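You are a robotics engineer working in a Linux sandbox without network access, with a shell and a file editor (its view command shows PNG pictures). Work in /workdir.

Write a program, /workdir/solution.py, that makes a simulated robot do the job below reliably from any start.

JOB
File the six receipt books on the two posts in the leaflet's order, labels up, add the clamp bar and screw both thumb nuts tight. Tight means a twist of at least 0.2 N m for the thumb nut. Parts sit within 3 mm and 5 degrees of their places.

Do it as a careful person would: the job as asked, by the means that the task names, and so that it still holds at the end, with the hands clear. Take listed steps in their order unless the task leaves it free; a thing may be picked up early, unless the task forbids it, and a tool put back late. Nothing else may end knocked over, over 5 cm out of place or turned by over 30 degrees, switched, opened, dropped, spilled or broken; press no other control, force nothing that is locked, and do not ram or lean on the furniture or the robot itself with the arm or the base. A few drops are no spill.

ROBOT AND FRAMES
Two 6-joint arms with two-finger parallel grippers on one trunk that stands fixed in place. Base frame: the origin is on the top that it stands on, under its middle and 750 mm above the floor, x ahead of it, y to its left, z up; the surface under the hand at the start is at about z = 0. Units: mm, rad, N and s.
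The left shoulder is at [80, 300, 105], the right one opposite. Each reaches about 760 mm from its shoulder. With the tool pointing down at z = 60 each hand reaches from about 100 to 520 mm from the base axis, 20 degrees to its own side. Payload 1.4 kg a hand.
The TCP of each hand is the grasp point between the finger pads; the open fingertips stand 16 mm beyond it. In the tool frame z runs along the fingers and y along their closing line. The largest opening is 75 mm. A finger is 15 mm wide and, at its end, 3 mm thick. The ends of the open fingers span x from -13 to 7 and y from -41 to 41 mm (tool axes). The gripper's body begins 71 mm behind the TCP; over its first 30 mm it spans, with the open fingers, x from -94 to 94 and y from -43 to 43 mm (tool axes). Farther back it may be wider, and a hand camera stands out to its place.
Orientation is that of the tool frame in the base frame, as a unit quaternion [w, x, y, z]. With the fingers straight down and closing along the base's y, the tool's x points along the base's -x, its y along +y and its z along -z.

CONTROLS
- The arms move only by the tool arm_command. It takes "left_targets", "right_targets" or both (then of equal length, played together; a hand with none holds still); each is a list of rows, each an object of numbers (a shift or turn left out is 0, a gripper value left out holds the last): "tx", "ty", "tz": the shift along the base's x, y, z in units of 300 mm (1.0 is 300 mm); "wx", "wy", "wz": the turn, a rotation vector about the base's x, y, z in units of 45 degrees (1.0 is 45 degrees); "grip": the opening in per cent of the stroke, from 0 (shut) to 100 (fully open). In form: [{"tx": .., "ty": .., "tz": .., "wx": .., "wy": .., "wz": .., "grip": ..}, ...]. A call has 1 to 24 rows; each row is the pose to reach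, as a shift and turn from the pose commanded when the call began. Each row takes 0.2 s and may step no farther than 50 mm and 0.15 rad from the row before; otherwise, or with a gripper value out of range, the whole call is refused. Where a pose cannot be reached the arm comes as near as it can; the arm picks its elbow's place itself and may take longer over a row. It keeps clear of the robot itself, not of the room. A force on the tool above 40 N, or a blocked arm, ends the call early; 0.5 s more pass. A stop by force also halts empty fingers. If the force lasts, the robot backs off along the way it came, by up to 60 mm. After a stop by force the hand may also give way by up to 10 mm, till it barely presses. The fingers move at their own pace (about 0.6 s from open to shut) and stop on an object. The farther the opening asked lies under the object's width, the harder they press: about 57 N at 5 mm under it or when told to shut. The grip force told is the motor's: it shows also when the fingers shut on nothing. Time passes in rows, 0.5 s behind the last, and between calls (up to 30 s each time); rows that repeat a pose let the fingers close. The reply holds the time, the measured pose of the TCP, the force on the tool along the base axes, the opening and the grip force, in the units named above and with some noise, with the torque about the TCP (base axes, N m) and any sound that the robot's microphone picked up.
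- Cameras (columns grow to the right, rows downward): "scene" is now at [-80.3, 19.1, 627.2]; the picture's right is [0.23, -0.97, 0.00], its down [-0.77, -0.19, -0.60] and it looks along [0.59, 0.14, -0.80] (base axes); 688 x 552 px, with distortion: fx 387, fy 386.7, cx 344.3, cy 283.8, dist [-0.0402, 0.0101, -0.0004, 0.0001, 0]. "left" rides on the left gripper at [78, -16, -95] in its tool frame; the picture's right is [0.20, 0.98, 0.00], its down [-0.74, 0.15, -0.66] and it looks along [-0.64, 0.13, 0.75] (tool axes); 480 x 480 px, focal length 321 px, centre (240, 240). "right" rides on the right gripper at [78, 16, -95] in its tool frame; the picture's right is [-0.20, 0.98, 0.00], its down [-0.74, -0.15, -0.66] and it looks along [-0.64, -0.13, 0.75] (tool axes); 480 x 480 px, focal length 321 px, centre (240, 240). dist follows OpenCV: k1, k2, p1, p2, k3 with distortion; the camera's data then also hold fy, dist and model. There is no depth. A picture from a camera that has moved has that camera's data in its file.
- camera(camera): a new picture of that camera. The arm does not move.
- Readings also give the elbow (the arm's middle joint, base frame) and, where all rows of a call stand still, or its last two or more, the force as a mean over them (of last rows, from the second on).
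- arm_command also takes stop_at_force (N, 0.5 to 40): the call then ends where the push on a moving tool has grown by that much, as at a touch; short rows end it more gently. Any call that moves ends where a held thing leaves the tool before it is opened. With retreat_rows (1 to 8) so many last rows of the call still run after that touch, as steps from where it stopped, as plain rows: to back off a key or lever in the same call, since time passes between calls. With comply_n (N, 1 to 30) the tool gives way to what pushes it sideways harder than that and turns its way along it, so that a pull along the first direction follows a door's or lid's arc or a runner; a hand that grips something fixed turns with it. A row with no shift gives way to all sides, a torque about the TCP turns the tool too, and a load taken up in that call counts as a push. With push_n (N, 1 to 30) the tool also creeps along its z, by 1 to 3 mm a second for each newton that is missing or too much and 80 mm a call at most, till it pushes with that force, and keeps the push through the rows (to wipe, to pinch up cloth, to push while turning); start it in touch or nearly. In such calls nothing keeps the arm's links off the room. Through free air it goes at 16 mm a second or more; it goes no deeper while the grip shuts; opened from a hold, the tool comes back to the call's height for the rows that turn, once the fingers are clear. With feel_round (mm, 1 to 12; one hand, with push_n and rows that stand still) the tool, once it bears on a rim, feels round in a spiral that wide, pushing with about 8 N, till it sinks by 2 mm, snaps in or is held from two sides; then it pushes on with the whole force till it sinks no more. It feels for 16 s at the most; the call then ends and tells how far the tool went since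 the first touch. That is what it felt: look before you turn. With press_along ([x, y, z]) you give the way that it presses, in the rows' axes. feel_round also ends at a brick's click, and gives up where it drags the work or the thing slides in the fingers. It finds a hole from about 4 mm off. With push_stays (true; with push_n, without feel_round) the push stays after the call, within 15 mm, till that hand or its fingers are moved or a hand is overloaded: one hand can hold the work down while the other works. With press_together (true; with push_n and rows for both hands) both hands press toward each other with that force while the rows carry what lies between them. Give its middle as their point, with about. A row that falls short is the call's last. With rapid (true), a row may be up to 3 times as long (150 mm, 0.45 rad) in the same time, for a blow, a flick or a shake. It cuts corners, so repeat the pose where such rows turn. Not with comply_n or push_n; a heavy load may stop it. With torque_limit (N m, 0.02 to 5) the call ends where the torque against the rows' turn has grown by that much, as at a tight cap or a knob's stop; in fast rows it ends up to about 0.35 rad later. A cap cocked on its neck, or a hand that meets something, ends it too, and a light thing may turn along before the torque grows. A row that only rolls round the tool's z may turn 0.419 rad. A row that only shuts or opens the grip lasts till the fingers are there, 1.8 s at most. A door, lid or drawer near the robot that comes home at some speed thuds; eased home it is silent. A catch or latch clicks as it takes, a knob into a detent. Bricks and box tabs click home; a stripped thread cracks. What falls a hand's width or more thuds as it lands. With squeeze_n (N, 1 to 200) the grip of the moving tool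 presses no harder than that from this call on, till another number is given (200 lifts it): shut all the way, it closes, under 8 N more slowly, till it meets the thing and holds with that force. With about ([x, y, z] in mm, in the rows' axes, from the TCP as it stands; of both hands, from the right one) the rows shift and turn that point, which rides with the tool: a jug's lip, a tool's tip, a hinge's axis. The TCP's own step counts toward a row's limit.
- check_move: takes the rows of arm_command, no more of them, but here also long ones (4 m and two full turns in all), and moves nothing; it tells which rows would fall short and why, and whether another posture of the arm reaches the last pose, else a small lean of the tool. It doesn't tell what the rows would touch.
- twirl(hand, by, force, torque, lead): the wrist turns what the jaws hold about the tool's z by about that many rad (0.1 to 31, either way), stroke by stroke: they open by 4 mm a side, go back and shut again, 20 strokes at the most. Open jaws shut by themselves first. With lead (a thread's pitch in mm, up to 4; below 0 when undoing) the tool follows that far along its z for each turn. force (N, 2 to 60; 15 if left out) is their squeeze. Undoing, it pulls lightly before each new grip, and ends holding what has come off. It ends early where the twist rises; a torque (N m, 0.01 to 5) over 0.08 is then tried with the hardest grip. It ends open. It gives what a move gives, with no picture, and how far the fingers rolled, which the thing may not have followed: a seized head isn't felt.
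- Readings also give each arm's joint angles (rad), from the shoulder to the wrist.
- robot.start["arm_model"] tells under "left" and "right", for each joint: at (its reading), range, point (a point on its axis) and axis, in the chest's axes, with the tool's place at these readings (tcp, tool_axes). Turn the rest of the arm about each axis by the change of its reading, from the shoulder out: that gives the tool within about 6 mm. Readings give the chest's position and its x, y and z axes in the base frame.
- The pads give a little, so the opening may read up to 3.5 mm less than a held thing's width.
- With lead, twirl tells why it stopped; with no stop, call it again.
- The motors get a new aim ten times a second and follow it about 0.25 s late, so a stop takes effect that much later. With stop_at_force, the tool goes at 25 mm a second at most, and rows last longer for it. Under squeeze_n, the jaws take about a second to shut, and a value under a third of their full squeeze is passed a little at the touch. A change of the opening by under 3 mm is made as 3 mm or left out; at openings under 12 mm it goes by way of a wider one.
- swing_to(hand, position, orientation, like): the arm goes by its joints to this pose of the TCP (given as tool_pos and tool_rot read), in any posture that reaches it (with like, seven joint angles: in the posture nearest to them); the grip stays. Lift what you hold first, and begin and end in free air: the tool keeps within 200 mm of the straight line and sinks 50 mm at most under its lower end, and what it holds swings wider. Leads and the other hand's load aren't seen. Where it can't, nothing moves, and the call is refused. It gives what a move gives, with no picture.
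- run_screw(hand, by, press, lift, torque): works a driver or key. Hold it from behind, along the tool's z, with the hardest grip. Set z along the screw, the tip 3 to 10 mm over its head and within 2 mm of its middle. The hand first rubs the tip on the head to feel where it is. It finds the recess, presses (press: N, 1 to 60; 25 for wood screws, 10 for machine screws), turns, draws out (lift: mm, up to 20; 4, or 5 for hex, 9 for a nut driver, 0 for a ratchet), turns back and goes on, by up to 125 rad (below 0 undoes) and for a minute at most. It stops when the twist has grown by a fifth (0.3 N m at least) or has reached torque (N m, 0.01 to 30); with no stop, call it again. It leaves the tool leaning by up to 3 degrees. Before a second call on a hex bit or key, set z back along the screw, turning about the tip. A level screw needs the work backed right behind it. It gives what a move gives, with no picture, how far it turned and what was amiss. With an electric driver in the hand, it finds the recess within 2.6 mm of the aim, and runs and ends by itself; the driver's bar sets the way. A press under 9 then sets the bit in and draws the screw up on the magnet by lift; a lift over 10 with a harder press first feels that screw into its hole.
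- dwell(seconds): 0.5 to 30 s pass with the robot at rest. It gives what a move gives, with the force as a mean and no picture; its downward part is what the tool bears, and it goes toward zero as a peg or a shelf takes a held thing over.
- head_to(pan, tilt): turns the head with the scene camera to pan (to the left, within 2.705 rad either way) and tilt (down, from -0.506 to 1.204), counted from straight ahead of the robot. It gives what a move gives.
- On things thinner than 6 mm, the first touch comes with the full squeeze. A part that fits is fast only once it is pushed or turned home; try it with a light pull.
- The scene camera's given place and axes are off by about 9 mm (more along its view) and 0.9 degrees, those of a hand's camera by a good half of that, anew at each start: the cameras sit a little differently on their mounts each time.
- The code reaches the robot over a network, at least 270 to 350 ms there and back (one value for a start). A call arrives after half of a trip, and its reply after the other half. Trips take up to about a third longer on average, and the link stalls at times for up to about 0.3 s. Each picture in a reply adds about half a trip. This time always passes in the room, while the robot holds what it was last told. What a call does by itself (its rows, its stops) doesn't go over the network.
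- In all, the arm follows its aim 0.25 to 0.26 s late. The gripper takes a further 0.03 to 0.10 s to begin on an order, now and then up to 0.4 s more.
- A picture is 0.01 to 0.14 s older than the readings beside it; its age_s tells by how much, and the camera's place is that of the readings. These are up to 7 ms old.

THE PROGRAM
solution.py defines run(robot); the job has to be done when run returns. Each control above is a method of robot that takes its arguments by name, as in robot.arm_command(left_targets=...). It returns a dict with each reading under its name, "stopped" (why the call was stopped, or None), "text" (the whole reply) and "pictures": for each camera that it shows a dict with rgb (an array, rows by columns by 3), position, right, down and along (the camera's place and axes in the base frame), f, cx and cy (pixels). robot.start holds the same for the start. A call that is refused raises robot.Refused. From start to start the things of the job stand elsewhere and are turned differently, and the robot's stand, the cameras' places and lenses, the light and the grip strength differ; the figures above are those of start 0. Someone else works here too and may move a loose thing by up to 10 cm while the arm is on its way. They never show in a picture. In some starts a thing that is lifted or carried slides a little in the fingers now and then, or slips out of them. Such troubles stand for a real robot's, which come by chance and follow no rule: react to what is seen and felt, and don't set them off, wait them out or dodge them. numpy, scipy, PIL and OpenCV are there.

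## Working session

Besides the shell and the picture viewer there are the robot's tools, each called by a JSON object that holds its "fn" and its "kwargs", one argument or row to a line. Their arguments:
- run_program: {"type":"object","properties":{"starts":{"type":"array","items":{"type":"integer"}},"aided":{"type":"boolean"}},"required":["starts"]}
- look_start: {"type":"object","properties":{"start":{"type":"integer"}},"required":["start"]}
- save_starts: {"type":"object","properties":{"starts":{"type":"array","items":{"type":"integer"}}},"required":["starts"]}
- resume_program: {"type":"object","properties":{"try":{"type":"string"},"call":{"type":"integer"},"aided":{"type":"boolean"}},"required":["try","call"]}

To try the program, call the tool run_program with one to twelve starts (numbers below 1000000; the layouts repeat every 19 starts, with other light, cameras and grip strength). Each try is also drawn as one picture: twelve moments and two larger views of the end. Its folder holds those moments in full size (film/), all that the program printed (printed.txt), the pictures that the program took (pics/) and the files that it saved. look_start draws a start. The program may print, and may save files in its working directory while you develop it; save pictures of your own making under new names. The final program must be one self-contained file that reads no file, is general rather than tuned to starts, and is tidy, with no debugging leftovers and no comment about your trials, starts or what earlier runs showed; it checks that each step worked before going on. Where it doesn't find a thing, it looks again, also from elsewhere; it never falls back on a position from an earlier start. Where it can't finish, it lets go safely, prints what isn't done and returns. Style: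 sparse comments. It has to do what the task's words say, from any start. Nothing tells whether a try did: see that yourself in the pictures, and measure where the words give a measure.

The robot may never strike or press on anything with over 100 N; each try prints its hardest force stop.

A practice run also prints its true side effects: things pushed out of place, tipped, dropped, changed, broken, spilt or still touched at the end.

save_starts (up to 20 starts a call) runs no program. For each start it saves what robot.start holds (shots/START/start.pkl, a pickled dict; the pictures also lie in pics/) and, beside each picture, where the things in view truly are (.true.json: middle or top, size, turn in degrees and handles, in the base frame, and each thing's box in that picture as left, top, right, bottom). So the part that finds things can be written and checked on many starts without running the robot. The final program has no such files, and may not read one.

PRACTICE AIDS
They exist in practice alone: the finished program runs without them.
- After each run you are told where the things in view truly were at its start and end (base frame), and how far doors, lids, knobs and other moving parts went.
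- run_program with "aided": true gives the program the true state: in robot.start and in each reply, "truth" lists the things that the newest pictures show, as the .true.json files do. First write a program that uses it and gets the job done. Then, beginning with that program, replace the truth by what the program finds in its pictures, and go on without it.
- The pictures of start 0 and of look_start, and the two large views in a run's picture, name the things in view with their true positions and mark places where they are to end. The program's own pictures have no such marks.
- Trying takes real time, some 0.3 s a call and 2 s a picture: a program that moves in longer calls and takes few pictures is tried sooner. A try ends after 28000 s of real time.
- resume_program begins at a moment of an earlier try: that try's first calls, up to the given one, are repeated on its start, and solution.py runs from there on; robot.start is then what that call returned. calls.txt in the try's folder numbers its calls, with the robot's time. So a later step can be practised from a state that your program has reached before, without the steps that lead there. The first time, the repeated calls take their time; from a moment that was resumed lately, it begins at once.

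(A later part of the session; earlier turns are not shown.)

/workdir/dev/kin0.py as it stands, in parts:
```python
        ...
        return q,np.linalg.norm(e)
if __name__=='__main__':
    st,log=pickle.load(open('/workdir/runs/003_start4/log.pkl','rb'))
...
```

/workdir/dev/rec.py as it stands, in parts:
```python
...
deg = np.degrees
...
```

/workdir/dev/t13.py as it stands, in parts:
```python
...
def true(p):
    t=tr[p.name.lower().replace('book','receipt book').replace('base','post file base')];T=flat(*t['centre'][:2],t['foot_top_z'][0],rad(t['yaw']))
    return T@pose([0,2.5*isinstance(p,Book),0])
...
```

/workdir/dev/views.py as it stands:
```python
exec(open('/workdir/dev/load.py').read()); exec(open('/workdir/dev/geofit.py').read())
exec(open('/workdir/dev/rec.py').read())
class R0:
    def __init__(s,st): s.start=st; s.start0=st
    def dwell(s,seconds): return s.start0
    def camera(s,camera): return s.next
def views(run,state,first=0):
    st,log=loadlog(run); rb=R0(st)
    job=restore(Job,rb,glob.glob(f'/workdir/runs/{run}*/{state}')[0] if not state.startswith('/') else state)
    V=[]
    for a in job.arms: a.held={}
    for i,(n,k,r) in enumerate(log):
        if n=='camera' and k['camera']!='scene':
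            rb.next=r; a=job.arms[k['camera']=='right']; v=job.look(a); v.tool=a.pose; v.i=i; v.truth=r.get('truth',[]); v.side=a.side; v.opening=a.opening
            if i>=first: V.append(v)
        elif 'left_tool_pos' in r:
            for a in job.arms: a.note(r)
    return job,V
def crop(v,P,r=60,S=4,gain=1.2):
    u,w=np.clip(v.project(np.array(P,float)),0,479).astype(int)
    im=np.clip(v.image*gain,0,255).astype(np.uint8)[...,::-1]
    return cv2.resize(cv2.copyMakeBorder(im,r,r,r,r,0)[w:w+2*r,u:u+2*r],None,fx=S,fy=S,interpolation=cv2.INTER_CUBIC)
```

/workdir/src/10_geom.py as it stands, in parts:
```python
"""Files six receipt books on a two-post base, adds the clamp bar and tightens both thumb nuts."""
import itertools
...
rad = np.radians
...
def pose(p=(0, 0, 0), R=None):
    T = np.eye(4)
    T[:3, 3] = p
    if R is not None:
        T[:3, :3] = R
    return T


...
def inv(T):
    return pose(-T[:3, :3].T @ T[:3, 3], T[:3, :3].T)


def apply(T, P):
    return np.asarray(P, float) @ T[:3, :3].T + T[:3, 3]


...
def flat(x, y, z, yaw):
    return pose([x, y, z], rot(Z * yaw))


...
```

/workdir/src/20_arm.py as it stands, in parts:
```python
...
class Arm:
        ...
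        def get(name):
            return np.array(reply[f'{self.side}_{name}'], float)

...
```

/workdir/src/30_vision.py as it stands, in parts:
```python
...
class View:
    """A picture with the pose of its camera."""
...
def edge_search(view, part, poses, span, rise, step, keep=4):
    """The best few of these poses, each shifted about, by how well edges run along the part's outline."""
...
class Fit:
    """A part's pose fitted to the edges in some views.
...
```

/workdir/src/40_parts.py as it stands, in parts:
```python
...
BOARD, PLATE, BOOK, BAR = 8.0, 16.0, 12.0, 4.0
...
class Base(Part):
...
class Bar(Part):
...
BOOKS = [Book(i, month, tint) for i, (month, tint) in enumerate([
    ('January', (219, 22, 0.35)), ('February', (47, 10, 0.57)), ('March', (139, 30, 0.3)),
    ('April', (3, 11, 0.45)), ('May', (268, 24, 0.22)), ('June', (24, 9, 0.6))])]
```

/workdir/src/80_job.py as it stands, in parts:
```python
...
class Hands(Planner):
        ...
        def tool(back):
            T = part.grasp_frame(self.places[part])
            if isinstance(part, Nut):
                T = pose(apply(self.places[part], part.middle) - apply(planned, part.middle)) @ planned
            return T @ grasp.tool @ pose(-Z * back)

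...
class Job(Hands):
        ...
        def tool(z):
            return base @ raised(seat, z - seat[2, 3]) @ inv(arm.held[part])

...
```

```bash
cd /workdir && cat > /tmp/v5.py <<'EOF'
exec(open('/workdir/dev/views.py').read())
out=[]
for run,state in (('022_start121','state_42.pkl'),('022_start131','state_42.pkl'),('022_start114','state_42.pkl'),('022_start125','state_42.pkl')):
    state=sorted(glob.glob(f'/workdir/runs/{run}/state_*.pkl'),key=lambda s:int(s.split('_')[-1][:-4]))[0]
    job,V=views(run,state,44)
    for v in V:
        tr={t['name']:t for t in v.truth}
        if 'post file base' in tr and norm(v.tool[:2,3]-tr['post file base']['centre'][:2])<110 and v.i<366 and (run[-3:]!='121' or v.i<296):
            v.maps={}; out.append((run,v.__dict__,tr))
pickle.dump(out,open('/tmp/stack.pkl','wb')); print(len(out))
EOF
python3 /tmp/v5.py
cat > /tmp/v6.py <<'EOF'
exec(open('/workdir/dev/load.py').read())
D=[]
for r,d,tr in pickle.load(open('/tmp/stack.pkl','rb')):
    v=View.__new__(View); v.__dict__=d; D.append((r,v,tr))
bar=Bar()
def truth_pose(t,part):
    T=flat(*t['centre'],rad(t['yaw']))
    return T@pose([0,2.5,-6]) if isinstance(part,Book) else T@pose([0,0,-10])
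def context(v,tr):
    B=flat(*tr['post file base']['centre'][:2],0,rad(tr['post file base']['yaw'])); base=Base(); held=None
    for p in BOOKS+[bar]:
        t=tr.get(p.name.lower().replace('book','receipt book'))
        if t is None: continue
        T=truth_pose(t,p)
        if norm((inv(B@p.seats[0])@T)[:3,3])<4: base.filed=(BOOKS+[bar])[:(BOOKS+[bar]).index(p)+1]
        elif t['centre'][2]>95 and 8<v.opening<55: held=(p,T)
    return B,base,held
def best(v,part,T,sigma,span=7):
    return max((Fit([v],part,S,(5,3,2,2),sigma=sigma) for S in edge_search(v,part,[T],span,6,1.0,4)),key=lambda f:f.score,default=None)
if __name__=='__main__':
  class Plate:
    def __init__(s,base): s.base=base; s.colour=base.colour
    def outline(s,eye):
        E=s.base.outline(eye); return E[E[:,2]<PLATE+1]
  for r,v,tr in D:
    B,base,held=context(v,tr); v.solids={}
    if held:
        f=best(v,held[0],held[1],(8,8,8,6,6,6)); v.solids={held[0]:f.T}
    books=[p for p in base.filed if isinstance(p,Book)]
    if not books: continue
    fj=best(v,books[-1],B@books[-1].seats[0],(8,8,8,1,1,4)); fp=best(v,Plate(base),B,(8,8,8,1,1,4))
    if not fj or not fp: print(r[-3:],v.i,'none'); continue
    sd=lambda f:np.sqrt(np.linalg.inv(f.information+np.diag([1e-2]*3+[3000]*3))[2,2])
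    print(r[-3:],v.i,len(books),'held' if held else 'open',f'book {fj.score:.2f} {fj.count} sd {sd(fj):.1f} plate {fp.score:.2f} {fp.count} sd {sd(fp):.1f}',(inv(fp.T@books[-1].seats[0])@fj.T)[:3,3].round(1))
EOF
python3 /tmp/v6.py | awk '$NF!="none" && $9<1.0 && $14<1.0'
```

```text
70
121 63 1 open book 0.90 155 sd 0.4 plate 0.89 79 sd 0.3 [3.2 0.8 2.9]
121 79 1 held book 0.75 149 sd 0.7 plate 0.86 51 sd 0.9 [3.5 0.4 3.2]
121 88 2 open book 0.87 192 sd 0.4 plate 0.99 71 sd 0.3 [3.7 0.5 4.3]
121 102 2 held book 0.76 94 sd 0.6 plate 0.89 36 sd 0.6 [ 4.6 -0.4  3. ]
121 112 3 open book 0.88 217 sd 0.3 plate 1.00 73 sd 0.3 [1.6 0.8 2.8]
121 136 4 open book 0.85 171 sd 0.2 plate 0.83 56 sd 0.5 [ 0.2 -0.1  1.6]
121 152 4 held book 0.75 110 sd 0.6 plate 0.90 32 sd 0.7 [ 1.9 -0.3  2. ]
121 292 6 open book 0.72 243 sd 0.3 plate 0.97 43 sd 0.4 [0.2 1.  1.3]
131 141 1 open book 0.89 243 sd 0.4 plate 0.98 109 sd 0.2 [1.4 0.2 2.5]
131 163 2 open book 0.89 219 sd 0.3 plate 0.99 80 sd 0.3 [ 0.2 -0.1  1.9]
131 177 2 held book 0.82 116 sd 0.7 plate 0.81 39 sd 0.9 [ 0.2 -0.3  1.7]
131 186 3 open book 0.90 242 sd 0.3 plate 0.99 83 sd 0.3 [0.1 0.8 1.8]
131 247 4 open book 0.88 215 sd 0.3 plate 0.99 63 sd 0.3 [-0.1  0.3  1.6]
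131 270 5 open book 0.88 234 sd 0.2 plate 0.99 60 sd 0.4 [-0.2  0.8  1.7]
114 67 1 open book 0.91 170 sd 0.4 plate 0.94 82 sd 0.3 [-2.   0.1  0.4]
114 89 2 open book 0.88 217 sd 0.3 plate 1.00 69 sd 0.3 [ 2.2 -0.1 -0.1]
125 67 1 open book 0.86 178 sd 0.3 plate 0.93 82 sd 0.3 [-1.4  0.7  1.5]
125 101 2 open book 0.92 216 sd 0.3 plate 0.70 73 sd 0.5 [6.9 0.5 1.1]
```

```bash
cd /workdir && cat > /tmp/v7.py <<'EOF'
exec(open('/tmp/v6.py').read().split("if __name__")[0])
class Plate:
    def __init__(s,base): s.base=base; s.colour=base.colour
    def outline(s,eye):
        E=s.base.outline(eye); return E[E[:,2]<PLATE+1]
S=[]
sd=lambda f:np.sqrt(np.linalg.inv(f.information+np.diag([1e-2]*3+[3000]*3))[2,2])
for r,v,tr in D:
    B,base,held=context(v,tr); v.solids={}
    books=[p for p in base.filed if isinstance(p,Book)]
    if held or not books: continue
    v.solids={base:B}
    fj=best(v,books[-1],B@books[-1].seats[0],(8,8,8,1,1,4)); v.solids={}; fp=best(v,Plate(base),B,(8,8,8,1,1,4))
    if fj and fp and sd(fj)<0.6 and sd(fp)<0.6 and fp.score>0.8: S.append((v,base,books[-1],fj.T,fp.T))
print(len(S))
for dims in ((94.8,44.7,2),(94.8,44.2,2),(94.2,44.7,2),(94.8,44.7,0),(94.8,44.7,4),(94.2,44.2,2),(93.8,44.2,2)):
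    E=[]
    for v,base,book,Tj,Tp in S:
        base.frame[0]=[[-dims[0],-dims[1],dims[2]],[dims[0],dims[1],PLATE]]
        f=Fit([v],Plate(base),Tp,(3,2,2,2),sigma=(8,8,8,1,1,4))
        o=inv(f.T@book.seats[0])@Tj; toward=np.sign(apply(inv(f.T),v.eye)[0])
        E.append(np.r_[o[0,3]*toward,o[1:3,3],deg(o[0,2])*toward,f.score])
    print(dims,np.mean(E,0),np.std(E,0))
EOF
python3 /tmp/v7.py
```

```text
0
(94.8, 44.7, 2) nan nan
(94.8, 44.2, 2) nan nan
(94.2, 44.7, 2) nan nan
(94.8, 44.7, 0) nan nan
(94.8, 44.7, 4) nan nan
(94.2, 44.2, 2) nan nan
(93.8, 44.2, 2) nan nan
numpy/_core/fromnumeric.py:3860: RuntimeWarning: Mean of empty slice.
  return _methods._mean(a, axis=axis, dtype=dtype,
numpy/_core/_methods.py:144: RuntimeWarning: invalid value encountered in scalar divide
  ret = ret.dtype.type(ret / rcount)
numpy/_core/_methods.py:222: RuntimeWarning: Degrees of freedom <= 0 for slice
  ret = _var(a, axis=axis, dtype=dtype, out=out, ddof=ddof,
numpy/_core/_methods.py:180: RuntimeWarning: invalid value encountered in divide
  arrmean = um.true_divide(arrmean, div, out=arrmean,
numpy/_core/_methods.py:214: RuntimeWarning: invalid value encountered in scalar divide
  ret = ret.dtype.type(ret / rcount)
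```

```bash
cd /workdir; wc -l src/*.py dev/*.py; cat src/10_geom.py src/20_arm.py
```

```text
   102 src/10_geom.py
   200 src/20_arm.py
   330 src/30_vision.py
   243 src/40_parts.py
    77 src/50_calib.py
   276 src/60_desk.py
   150 src/70_plan.py
   371 src/80_job.py
    25 dev/cols.py
    10 dev/crop.py
    20 dev/full.py
    22 dev/geofit.py
    49 dev/kin0.py
    42 dev/lib0.py
    58 dev/load.py
    19 dev/meas.py
    11 dev/mont.py
    15 dev/moves.py
    49 dev/rec.py
    23 dev/t1.py
    16 dev/t10.py
    14 dev/t11.py
    22 dev/t12.py
    15 dev/t13.py
    20 dev/t14.py
    34 dev/t2.py
    27 dev/t3.py
    12 dev/t4.py
    10 dev/t5.py
    29 dev/t6.py
    28 dev/t7.py
    22 dev/t8.py
    30 dev/t9.py
    10 dev/truth.py
    22 dev/views.py
    67 dev/vis0.py
  2470 total
"""Files six receipt books on a two-post base, adds the clamp bar and tightens both thumb nuts."""
import itertools
from collections import namedtuple
from contextlib import suppress

import cv2
import numpy as np
from numpy.linalg import norm
from scipy.optimize import least_squares
from scipy.spatial.transform import Rotation

rad = np.radians
X, Y, Z = np.eye(3)


def rot(v):
    return cv2.Rodrigues(np.array(v, float))[0]


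def rotvec(R):
    return Rotation.from_matrix(R).as_rotvec()


def pose(p=(0, 0, 0), R=None):
    T = np.eye(4)
    T[:3, 3] = p
    if R is not None:
        T[:3, :3] = R
    return T


def turn(v):
    return pose(R=rot(v))


def inv(T):
    return pose(-T[:3, :3].T @ T[:3, 3], T[:3, :3].T)


def apply(T, P):
    return np.asarray(P, float) @ T[:3, :3].T + T[:3, 3]


def nudge(x):
    return pose(x[:3], rot(x[3:6]))


def unit(v):
    return v / (norm(v, axis=-1, keepdims=True) + 1e-12)


def ortho(R):
    U, _, V = np.linalg.svd(R)
    return U @ V


def wrap(a):
    return (a + np.pi) % (2 * np.pi) - np.pi


def yaw_of(T):
    return np.arctan2(T[1, 0], T[0, 0])


def tilt_of(T):
    return np.arccos(np.clip(T[2, 2], -1, 1))


def flat(x, y, z, yaw):
    return pose([x, y, z], rot(Z * yaw))


def gap(A, B):
    """Shift and turn, in the outer frame's axes, that take A to B."""
    return np.r_[B[:3, 3] - A[:3, 3], rotvec(B[:3, :3] @ A[:3, :3].T)]


def moved(T, x):
    return pose(T[:3, 3] + x[:3], rot(x[3:6]) @ T[:3, :3])


def raised(T, dz):
    return pose(Z * dz) @ T


CORNERS = np.array(list(itertools.product((0, 1), repeat=3)))


def corners(lo, hi):
    return np.where(CORNERS, hi, lo).astype(float)


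DOWN = pose(R=np.diag([-1.0, 1.0, -1.0]))


def downward(p, yaw, pitch=0.0):
    """Tool pose with the camera looking toward yaw; a positive pitch leans the fingers that way."""
    return pose(p) @ turn(Z * yaw) @ turn(-Y * pitch) @ DOWN


class Failed(Exception):
    """A step did not work and may be tried anew."""


JOINTS = [0, 1, 3, 4, 5, 6]
OPEN = 75.0
CAMERA_AT = {'left': [77.7, -16.2, -94.7], 'right': [77.7, 16.2, -94.7]}


class Arm:
    """One arm. Poses are true ones: the readings corrected by the calibration."""

    def __init__(self, robot, side):
        self.robot, self.side = robot, side
        start = robot.start
        model, chest = start['arm_model'][side], np.array(start['chest position'])
        self.home = np.array(model['at'])[JOINTS]
        self.limits = np.array(model['range'])[JOINTS]
        self.points = np.array(model['point'])[JOINTS] + chest
        self.axes = unit(np.array(model['axis'])[JOINTS])
        self.tool = pose(np.array(model['tcp']) + chest, ortho(np.array(model['tool_axes']).T))
        self.foot = self.points[0, :2]
        self.offsets, self.shift = np.zeros(6), np.zeros(3)
        self.cast = np.ones(3)
        self.held = {}
        self.note(start)
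        camera = camera_pose(start['pictures'][side])
        self.given_mount = pose(CAMERA_AT[side], self.read[:3, :3].T @ camera[:3, :3])
        self.mount = self.given_mount.copy()
        self.camera_shifts = [camera[:3, 3] - (self.read @ self.given_mount)[:3, 3]]

    def chain(self, q):
        """Tool pose at these joint angles, and its Jacobian."""
        T, axes, points = np.eye(4), [], []
        for axis, point, angle in zip(self.axes, self.points, q - self.home):
            axes.append(T[:3, :3] @ axis)
            points.append(apply(T, point))
            R = rot(axis * angle)
            T = T @ pose(point - R @ point, R)
        T, axes = T @ self.tool, np.array(axes)
        return T, np.vstack([np.cross(axes, T[:3, 3] - points).T, axes.T])

    def angles(self, T, q):
        scale = np.array([1, 1, 1, 200, 200, 200])
        for _ in range(16):
            now, J = self.chain(q)
            error, J = gap(now, T) * scale, J * scale[:, None]
            if norm(error) < 0.03:
                return q
            step = np.linalg.solve(J.T @ J + 10 * np.eye(6), J.T @ error)
            q = q + step * min(1, 0.6 / abs(step).max())
        return None

    def solve(self, T, margin=0.03):
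        """Joint angles that reach a true pose, or None."""
        T = pose(-self.shift) @ T
        x, y = apply(T, [-44, 0, -165])[:2] - self.foot
        azimuth = np.arctan2(y, x)
        if np.hypot(x, y) > 530:
            return None
        across = rot(Z * azimuth) @ Y
        roll = np.arctan2(T[:3, 0] @ across, T[:3, 1] @ across)
        q = self.home.copy()
        q[0], q[5] = azimuth * np.sign(self.axes[0, 2]), -roll * np.sign(self.axes[5, 2])
        q = self.angles(T, q)
        if q is None:
            return None
        q = q - self.offsets
        return q if self.room(q) > margin else None

    def room(self, q):
        """How far the joints are from their ends and the elbow from straight."""
        return min((q - self.limits[:, 0]).min(), (self.limits[:, 1] - q).min(), (q[2] - 0.35) / 2)

    def reach(self, T, most=50):
        """Joint angles for a pose, with the fingers leaning outward as far as that needs."""
        out = unit(np.r_[T[:2, 3] - self.foot, 0])
        for lean in range(0, most + 1, 3):
            q = self.solve(moved(T, np.r_[0, 0, 0, np.cross(out, Z) * rad(lean)]))
            if q is not None:
                return q
        return None

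    def cramped(self, q):
        """Whether the hand is so near the arm's foot or the head's mast that it may meet them."""
        P = apply(self.pose_at(q), [[0, 0, 0], [-44, 0, -100]])[:, :2]
        return norm(P - self.foot, axis=1).min() < 170 or norm(P, axis=1).min() < 170

    def pose_at(self, q):
        return pose(self.shift) @ self.chain(q + self.offsets)[0]

    def note(self, reply):
        def get(name):
            return np.array(reply[f'{self.side}_{name}'], float)

        self.read = pose(get('tool_pos'), Rotation.from_quat(np.roll(get('tool_rot'), -1)).as_matrix())
        rough = get('joint angles')[JOINTS]
        fine = self.angles(self.read, rough)
        self.q = rough if fine is None else fine
        self.opening, self.squeeze, self.force = float(get('opening')), float(get('grasp_force')), get('wrist_force')
        self.reply = reply
        return reply

    @property
    def pose(self):
        return self.pose_at(self.q)

    def targets(self, steps, grip=None):
        rows = [dict(zip(('tx', 'ty', 'tz', 'wx', 'wy', 'wz'), np.r_[step[:3] / 300, step[3:] / rad(45)].tolist()))
                for step in steps]
        if grip is not None:
            for row, opening in zip(rows, np.broadcast_to(grip, len(rows))):
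                row['grip'] = float(np.clip(opening / OPEN * 100, 0, 100))
        return {f'{self.side}_targets': rows}

    def rows(self, steps, grip=None, **options):
        """Runs shifts and turns counted from the present command; returns why it was stopped, if it was."""
        try:
            reply = self.note(self.robot.arm_command(**self.targets(steps, grip), **options))
        except self.robot.Refused as refusal:
            return str(refusal)
        return reply['stopped'] or ('out of reach' if 'out of reach' in reply['text'] else None)

    def allows(self, path):
        """Whether the robot finds that the arm keeps clear of its body along these joint angles."""
        steps, count = [np.zeros(6)], 24 // len(path)
        for a, b in zip([self.q] + path, path):
            for i in range(count):
                step = gap(self.read, self.chain(a + (b - a) * (i + 1) / count)[0])
                if norm(step[3:] - steps[-1][3:]) > np.pi:
                    step[3:] -= 2 * np.pi * unit(step[3:])
                steps.append(step)
        return 'fall short' not in self.robot.check_move(**self.targets(steps[1:]))['text']

    def follow(self, path, speed=35, grip=None, **options):
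        """Moves through joint angles at speed mm a row; returns why it was stopped, if it was."""
        poses, last = [], self.q
        for q in path:
            rates = np.array([self.chain(last + (q - last) * s)[1] @ (q - last) for s in (0, 0.5, 1)])
            count = int(max(norm(rates[:, :3], axis=1).max() / speed, norm(rates[:, 3:], axis=1).max() / 0.12)) + 1
            poses += [self.chain(last + (q - last) * (i + 1) / count)[0] for i in range(count)]
            last = q
        for i in range(0, len(poses), 24):
            stopped = self.rows([gap(self.read, T) for T in poses[i:i + 24]], grip, **options)
            if stopped:
                return stopped
        return None

    def glide(self, T, speed=15, **options):
        """Moves in a straight line."""
        start = self.pose
        step = gap(start, T)
        count = int(norm(step[:3]) / 20) + 1
        path = [self.reach(moved(start, step * (i + 1) / count)) for i in range(count)]
        if any(q is None for q in path):
            raise Failed('out of reach')
        stopped = self.follow(path, speed, **options)
        if stopped:
            raise Failed(stopped)

    def step_to(self, T):
        """The row that leads to a true pose near by."""
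        q = self.reach(T)
        if q is None:
            raise Failed('out of reach')
        return gap(self.read, self.chain(q)[0])

    def settle(self, T, tolerance=0.6, passes=3):
        """Works off what friction leaves of a move, ending each pass in a fading shake that frees the joints."""
        for i in range(passes):
            error = gap(self.pose, T)
            if i and norm(error[:2]) < tolerance and abs(error[2]) < 2 * tolerance and norm(error[3:]) < rad(tolerance):
                break
            step, lead = self.step_to(T), int(max(norm(error[:3]) / 10, norm(error[3:]) / 0.08)) + 1
            if lead > 12:
                self.glide(T)
                continue
            rows = [step * (k + 1) / lead for k in range(lead)]
            stopped = self.rows(rows + [step + circling(k / 4, 2.5 * (1 - k / 10)) for k in range(11)])
            if stopped:
                raise Failed(stopped)

    def grip(self, opening, **options):
        self.rows([np.zeros(6)], opening, **options)

    def look(self):
        picture = self.robot.camera(camera=self.side)['pictures'][self.side]
        camera = camera_pose(picture)
        self.camera_shifts.append(camera[:3, 3] - (self.read @ self.given_mount)[:3, 3])
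        read = pose(-np.median(self.camera_shifts, 0)) @ camera @ inv(self.given_mount)
        q = self.angles(read, self.q)
        if q is not None:
            self.read, self.q = read, q
        return picture


def circling(turns, radius):
    return np.r_[radius * np.cos(2 * np.pi * turns), radius * np.sin(2 * np.pi * turns), 0, 0, 0, 0]


def camera_pose(picture):
    return pose(picture['position'], ortho(np.array([picture[k] for k in ('right', 'down', 'along')]).T))
```

```bash
cd /workdir; cat src/30_vision.py
```

```text
DESK_COLOUR = np.array([160.0, 163.0, 140.0])
FINGER_TIP = np.array([5.0, 1.5, 16.0])
FINGER_SECTIONS = [(16, -6, 7, 2.5), (-14, -23, 7, 9), (-62, -75, 8, 30)]


def ramp(x, at, width):
    return np.clip((x - at) / width + 0.5, 0, 1)


def sample(image, uv):
    uv = np.asarray(uv, np.float32)
    return cv2.remap(image, uv, None, cv2.INTER_LINEAR, borderMode=cv2.BORDER_REPLICATE)


def off_desk_colour(pixels):
    return norm((pixels + 1) / (pixels + 1).sum(-1, keepdims=True) - DESK_COLOUR / DESK_COLOUR.sum(), axis=-1)


class View:
    """A picture with the pose of its camera."""

    def __init__(self, picture, T):
        self.T = T
        self.focal = np.array([picture['f'], picture.get('fy', picture['f'])])
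        self.centre = np.array([picture['cx'], picture['cy']]) - 0.5
        self.dist = np.array(picture.get('dist', np.zeros(5)), float)
        self.raw = cv2.GaussianBlur(picture['rgb'].astype(np.float32), (0, 0), 0.6)
        self.size = np.array(self.raw.shape[1::-1])
        self.blocked = np.zeros(self.raw.shape[:2], np.uint8)
        self.solids = {}

    def desk_pixels(self):
        """A sample of the pixels that lie over the work area."""
        v, u = np.mgrid[0:self.size[1]:3, 0:self.size[0]:3].reshape(2, -1)
        keep = (self.blocked[v, u] == 0) & in_work_area(self.ground(np.c_[u, v], 0))
        return self.raw[v[keep], u[keep]]

    def balance(self, cast):
        """Takes out the camera's colour cast and sets the brightness by the desk top."""
        pixels = self.desk_pixels() * cast
        desk = pixels[(off_desk_colour(pixels) < 0.022) & (pixels.mean(1) > 60)]
        level = DESK_COLOUR.mean() / np.median(desk.mean(1)) if len(desk) > 400 else 1.1
        self.image = self.raw * np.float32(cast * level)
        self.hue, self.saturation, self.value = cv2.split(cv2.cvtColor(self.image / 255, cv2.COLOR_RGB2HSV))
        self.maps = {}
        return self

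    @property
    def eye(self):
        return self.T[:3, 3]

    def project(self, P):
        C = (P - self.eye) @ self.T[:3, :3]
        xy = np.clip(C[..., :2] / np.maximum(C[..., 2:], 1), -20, 20)
        if self.dist.any():
            r2 = np.minimum((xy ** 2).sum(-1, keepdims=True), 3)
            xy = xy * (1 + self.dist[0] * r2 + self.dist[1] * r2 ** 2)
        return xy * self.focal + self.centre

    def ground(self, uv, z):
        """Where the pixels' rays meet the height z."""
        xy = (uv - self.centre) / self.focal
        r2 = (xy ** 2).sum(-1, keepdims=True)
        xy = xy / (1 + self.dist[0] * r2 + self.dist[1] * r2 ** 2)
        ray = np.concatenate([xy, np.ones_like(r2)], -1) @ self.T[:3, :3].T
        return self.eye + ray * (z - self.eye[2]) / np.minimum(ray[..., 2:], -1e-3)

    def visible(self, uv):
        within = ((uv > 3) & (uv < self.size - 4)).all(-1)
        u, v = np.moveaxis(np.clip(np.rint(uv), 0, self.size - 1).astype(int), -1, 0)
        return within & (self.blocked[v, u] == 0)

    def cover(self, P, grow=3):
        hull = cv2.convexHull(np.rint(self.project(P)).astype(np.int32))
        cv2.fillConvexPoly(self.blocked, hull, 1)
        cv2.polylines(self.blocked, [hull], True, 1, 2 * grow + 1)

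    def cover_hand(self, tool, opening, grow=3):
        for side in (-1, 1):
            rings = [corners([x0, opening / 2, z], [x1, opening / 2 + thick, z]) * [1, side, 1]
                     for z, x0, x1, thick in FINGER_SECTIONS]
            for pair in zip(rings, rings[1:]):
                self.cover(apply(tool, np.vstack(pair)), grow)
        self.cover(apply(tool, corners([-90, -62, -90], [14, 62, -60])), grow)

    def tinted(self, hue, width, saturation):
        key = (hue, width, saturation)
        if key not in self.maps:
            off = abs((self.hue - hue + 180) % 360 - 180)
            self.maps[key] = np.float32(ramp(-off, -width, 4) * ramp(self.saturation, saturation, 0.1)
                                        * ramp(self.value, 0.09, 0.06))
        return self.maps[key]

    def gradients(self, blur):
        if blur not in self.maps:
            soft = cv2.GaussianBlur(self.image, (0, 0), blur)
            self.maps[blur] = [cv2.Sobel(soft, -1, dx, 1 - dx, scale=blur / 8) for dx in (1, 0)]
        return self.maps[blur]

    def dark(self):
        if 'dark' not in self.maps:
            warm = self.image[..., 0] - self.image[..., 2]
            self.maps['dark'] = np.float32(ramp(-self.value, -0.34, 0.14) * ramp(-abs(warm + 4), -22, 12))
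        return self.maps['dark']


def in_work_area(P):
    x, y = P[..., 0], abs(P[..., 1])
    return (x > 70) & (np.hypot(x - 60, y - 300) < 580) & (y < 600) & (np.hypot(x - 60, y - 300) > 65)


def colour_cast(views):
    """The channel gains that give the desk top its own colour."""
    pixels = np.vstack([view.desk_pixels() for view in views])
    pixels, cast = pixels[(pixels.mean(1) > 80) & (pixels.mean(1) < 200)], np.ones(3)
    for spread in (0.1, 0.06, 0.04, 0.025, 0.02):
        desk = pixels[off_desk_colour(pixels * cast) < spread]
        if len(desk) > 100:
            cast = np.median(DESK_COLOUR / (desk + 1) * desk.mean(1, keepdims=True), 0) / DESK_COLOUR.mean()
    return cast


# An outline is an array of samples: point, tangent, inward direction, and whether the part's colour ends there.

def line(a, b, inward, spacing=3.0, bounds=True):
    a, b = np.array(a, float), np.array(b, float)
    length = norm(b - a)
    steps = np.linspace(1.5, length - 1.5, max(2, int(length / spacing)))
    rest = np.r_[(b - a) / length, inward, bounds]
    return np.c_[a + np.outer(steps, rest[:3]), np.tile(rest, (len(steps), 1))]


def ring(centre, radius, outward, count=12, bounds=True):
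    a = np.arange(count) * 2 * np.pi / count
    N = np.c_[np.cos(a), np.sin(a), 0 * a]
    return np.c_[centre + radius * N, np.cross(Z, N), N * (1 if outward else -1), np.full(count, bounds)]


def rod_side(a, b, radius, eye, toward, spacing=3.0, bounds=True):
    """The outline of a round rod on the side given by toward."""
    a, b = np.array(a, float), np.array(b, float)
    sight = (eye - a) - unit(b - a) * ((eye - a) @ unit(b - a))
    side = unit(np.cross(b - a, sight))
    side *= 1 if side @ toward >= 0 else -1
    lean = min(radius / norm(sight), 0.9)
    out = side * np.sqrt(1 - lean ** 2) + unit(sight) * lean
    return line(a + radius * out, b + radius * out, -out, spacing, bounds)


def box_outline(lo, hi, bevel, eye, spacing=3.0, bounds=True):
    lo, hi = np.array(lo, float) + bevel, np.array(hi, float) - bevel
    edges = []
    for i in range(3):
        j, k = (i + 1) % 3, (i + 2) % 3
        for sj, sk in itertools.product((-1, 1), repeat=2):
            a, b, toward = lo.copy(), hi.copy(), np.zeros(3)
            a[j] = b[j] = hi[j] if sj > 0 else lo[j]
            a[k] = b[k] = hi[k] if sk > 0 else lo[k]
            toward[j], toward[k] = sj, sk
            if (sj * (eye[j] - a[j]) > bevel) != (sk * (eye[k] - a[k]) > bevel) and hi[i] - lo[i] > 4:
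                edges.append(rod_side(a, b, bevel, eye, toward, spacing, bounds))
    return np.vstack(edges)


def behind(P, eye, lo, hi):
    """Which points a box hides from the eye."""
    d = P - eye + 1e-9
    t0, t1 = (np.array(lo) - eye) / d, (np.array(hi) - eye) / d
    enter, leave = np.minimum(t0, t1).max(1), np.maximum(t0, t1).min(1)
    return (enter < leave) & (enter < 1) & (leave > 0)


def outline_in(view, part, T):
    E = part.outline(apply(inv(T), view.eye))
    for other, S in view.solids.items():
        if other is not part:
            for lo, hi in other.boxes:
                E = E[~behind(apply(inv(S) @ T, E[:, :3]), apply(inv(S), view.eye), lo - 1, hi + 1)]
    return E


def across(view, T, E):
    """The samples' pixels and unit normals that point into the part."""
    uv = view.project(apply(T, E[:, :3]))
    t = unit(view.project(apply(T, E[:, :3] + 0.3 * E[:, 3:6])) - uv)
    n = np.c_[-t[:, 1], t[:, 0]]
    inward = view.project(apply(T, E[:, :3] + 0.3 * E[:, 6:9])) - uv
    return uv, t, n * np.where((inward * n).sum(1) < 0, -1, 1)[:, None]


def search(view, part, poses, span, step, keep=3):
    """The best of these poses, each shifted over the desk, by how well the part's colour fills its outline."""
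    colour = part.colour(view)
    grid = np.arange(-span, span + 0.1, step)
    shifts = np.array([[x, y, 0] for x in grid for y in grid])
    scale = view.focal[0] / norm(poses[0][:3, 3] - view.eye)
    soft = cv2.GaussianBlur(colour, (0, 0), max(0.5, 0.35 * step * scale))
    found = []
    for T in poses:
        E = outline_in(view, part, T)
        E = E[E[:, 9] > 0]
        E = E[::max(1, len(E) // 60)]
        if len(E) < 8:
            continue
        n = across(view, T, E)[2] * max(1.2, min(0.7 * step, 3) * scale)
        uv = view.project(apply(T, E[:, :3]) + shifts[:, None])
        score = np.where(view.visible(uv), sample(soft, uv + n) - sample(soft, uv - n), 0.08).mean(1)
        found.append((score.max(), pose(shifts[score.argmax()]) @ T))
    return sorted(found, key=lambda f: -f[0])[:keep]


def edge_search(view, part, poses, span, rise, step, keep=4):
    """The best few of these poses, each shifted about, by how well edges run along the part's outline."""
    grid = np.arange(-span, span + 0.1, step)
    shifts = np.array(list(itertools.product(grid, grid, np.arange(-rise, rise + 0.1, 2 * step))))
    found = []
    for T in poses:
        E = outline_in(view, part, T)
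        uv, _, n = across(view, T, E)
        near = (abs(uv - view.centre) < view.centre + 30).all(1)
        if near.sum() < 8:
            continue
        uv = view.project(apply(T, E[near, :3]) + shifts[:, None])
        slope = sum(sample(g, uv) * n[near, i, None] for i, g in enumerate(view.gradients(max(1.0, 1.2 * step))))
        score = np.where(view.visible(uv), np.tanh(norm(slope, axis=2) / 12), 0.25).mean(1)
        for _ in range(keep):
            best = shifts[score.argmax()]
            found.append((score.max(), pose(best) @ T))
            score[norm((shifts - best) * [1, 1, 0.3], axis=1) < 2.2 * step] = 0
    return [T for _, T in sorted(found, key=lambda f: -f[0])[:keep]]


def swivelled(T, *angles):
    return [moved(T, np.r_[0, 0, 0, 0, 0, rad(angle)]) for angle in angles]


def find_edges(view, part, T, reach):
    """For each sample of the outline, the likeliest edge within reach pixels and its weight."""
    E = outline_in(view, part, T)
    uv, t, n = across(view, T, E)
    seen = view.visible(uv)
    E, uv, t, n = E[seen], uv[seen], t[seen], n[seen]
    if not len(E):
        return E, uv, n, np.zeros(0)
    s = np.arange(-reach - 2, reach + 2.1, 0.5)
    grid = uv[:, None] + s[:, None] * n[:, None]
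    profile = sum(sample(view.image, grid + a * t[:, None]) for a in (-1, 0, 1)) / 3
    slope = norm(profile[:, 2:] - profile[:, :-2], axis=2)
    colour = sample(part.colour(view), grid)
    ends = np.where(E[:, 9:] > 0, colour[:, 8:] * (1 - 0.9 * colour[:, :-8]), 1)
    score = slope[:, 3:-3] * ends
    best = (score * np.exp(-0.5 * (s[4:-4] / (reach + 0.5)) ** 2)).argmax(1)
    rows = np.arange(len(E))
    peak = slope[rows[:, None], best[:, None] + np.arange(7)]
    peak = np.maximum(peak - 0.55 * peak.max(1, keepdims=True), 0) + 1e-9
    edge = uv + n * (s[4:-4][best] + 0.5 * (peak @ np.arange(-3, 4)) / peak.sum(1))[:, None]
    return E, edge, n, np.clip((score[rows, best] - 4) / 10, 0, 1) * view.visible(edge)


class Fit:
    """A part's pose fitted to the edges in some views.

    prior is a pose, sigma its spread: shifts (mm) and turns (degrees) in the base's axes."""

    PIXEL_NOISE = 0.6

    def __init__(self, views, part, T, reaches=(8, 5, 3, 2, 2), prior=None, sigma=(30, 30, 10, 10, 10, 20)):
        prior = T if prior is None else prior
        stiffness = np.diag(1 / np.r_[sigma[:3], rad(sigma[3:])] ** 2)
        for reach in reaches:
            found = [(view,) + find_edges(view, part, T, reach) for view in views]
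            strength = np.concatenate([f[4] for f in found])
            for i in range(4):
                r, J = map(np.concatenate, zip(*[self.misfit(T, *f[:4]) for f in found]))
                w = strength / (1 + (r / max(0.7, reach / (1 + i))) ** 2) ** 2
                noise = max(self.PIXEL_NOISE, reach / 3) ** 2
                self.information = J.T @ (J * w[:, None]) / noise
                pull = J.T @ (w * r) / noise + stiffness @ gap(prior, T)
                T = moved(T, -np.linalg.solve(self.information + stiffness, pull))
        self.T, self.count = T, len(r)
        self.score = strength @ (abs(r) < 1.1) / max(self.count, 12)

    def covariance(self, shift, degrees):
        """The pose's spread, with that of the camera's own place added."""
        own = 6 * np.linalg.inv(self.information + np.diag([1e-3] * 3 + [1] * 3))
        return own + np.diag(np.repeat([shift, rad(degrees)], 3) ** 2)

    @staticmethod
    def misfit(T, view, E, edge, n):
        P = apply(T, E[:, :3])
        uv = view.project(P)
        grad = np.stack([((view.project(P + 0.05 * axis) - uv) * n).sum(1) for axis in (X, Y, Z)], 1) / 0.05
        return ((uv - edge) * n).sum(1), np.c_[grad, np.cross(P - T[:3, 3], grad)]


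def fit_together(views, part, T):
    """Score and pose of a part by several views, whose cameras may each be a little off."""
    fits = [Fit([view], part, T, (5, 3, 2, 2), sigma=(5, 5, 4, 8, 8, 8)) for view in views]
    weights = [np.linalg.inv(fit.covariance(2.0, 0.7)) for fit in fits]
    T = moved(T, np.linalg.solve(sum(weights), sum(W @ gap(T, fit.T) for W, fit in zip(weights, fits))))
    return np.mean([Fit([view], part, T, (5, 3, 2), sigma=(3, 3, 3, 1, 1, 1)).score for view in views]), T


def patches(view, part, floor):
    """Where the colour patches that may be the part lie, if it rests at about that height."""
    mask = np.uint8((part.colour(view) > 0.5) & (view.blocked == 0))
    mask = cv2.morphologyEx(mask, cv2.MORPH_OPEN, np.ones((3, 3), np.uint8))
    _, labels, stats, middles = cv2.connectedComponentsWithStats(mask)
    found = []
    for label in np.nonzero(stats[1:, 4] >= 16)[0] + 1:
        P = view.ground(middles[label], floor + 15)
        size = stats[label, 4] * (norm(P - view.eye) / view.focal[0]) ** 2 / part.AREA
        if in_work_area(P) and 0.15 < size < 6:
            found.append((abs(np.log(size)), P))
            if size > 1.6:
                pixels = np.argwhere(labels == label)[:, ::-1]
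                along = (pixels - middles[label]) @ np.linalg.svd(pixels - middles[label], False)[2][0]
                found += [(1, view.ground(pixels[half].mean(0), floor + 15)) for half in (along < 0, along > 0)]
    return [P - Z * 15 for _, P in sorted(found, key=lambda f: f[0])]


def match(view, part, P):
    """Fits of the ways the part may lie near P, best first."""
    found = search(view, part, [pose(P) @ T for T in part.LYING], 8 * part.STEP, part.STEP, 4)
    scale = view.focal[0] / norm(P - view.eye)
    reaches = (8, 5, 3, 2, 2) if scale * part.STEP > 2.5 else (4, 3, 2, 2)
    fits = [Fit([view], part, T, reaches, sigma=(30, 30, 4, 3, 3, 20)) for filled, T in found if filled > 0.2]
    return sorted(fits, key=lambda fit: -fit.score)
```

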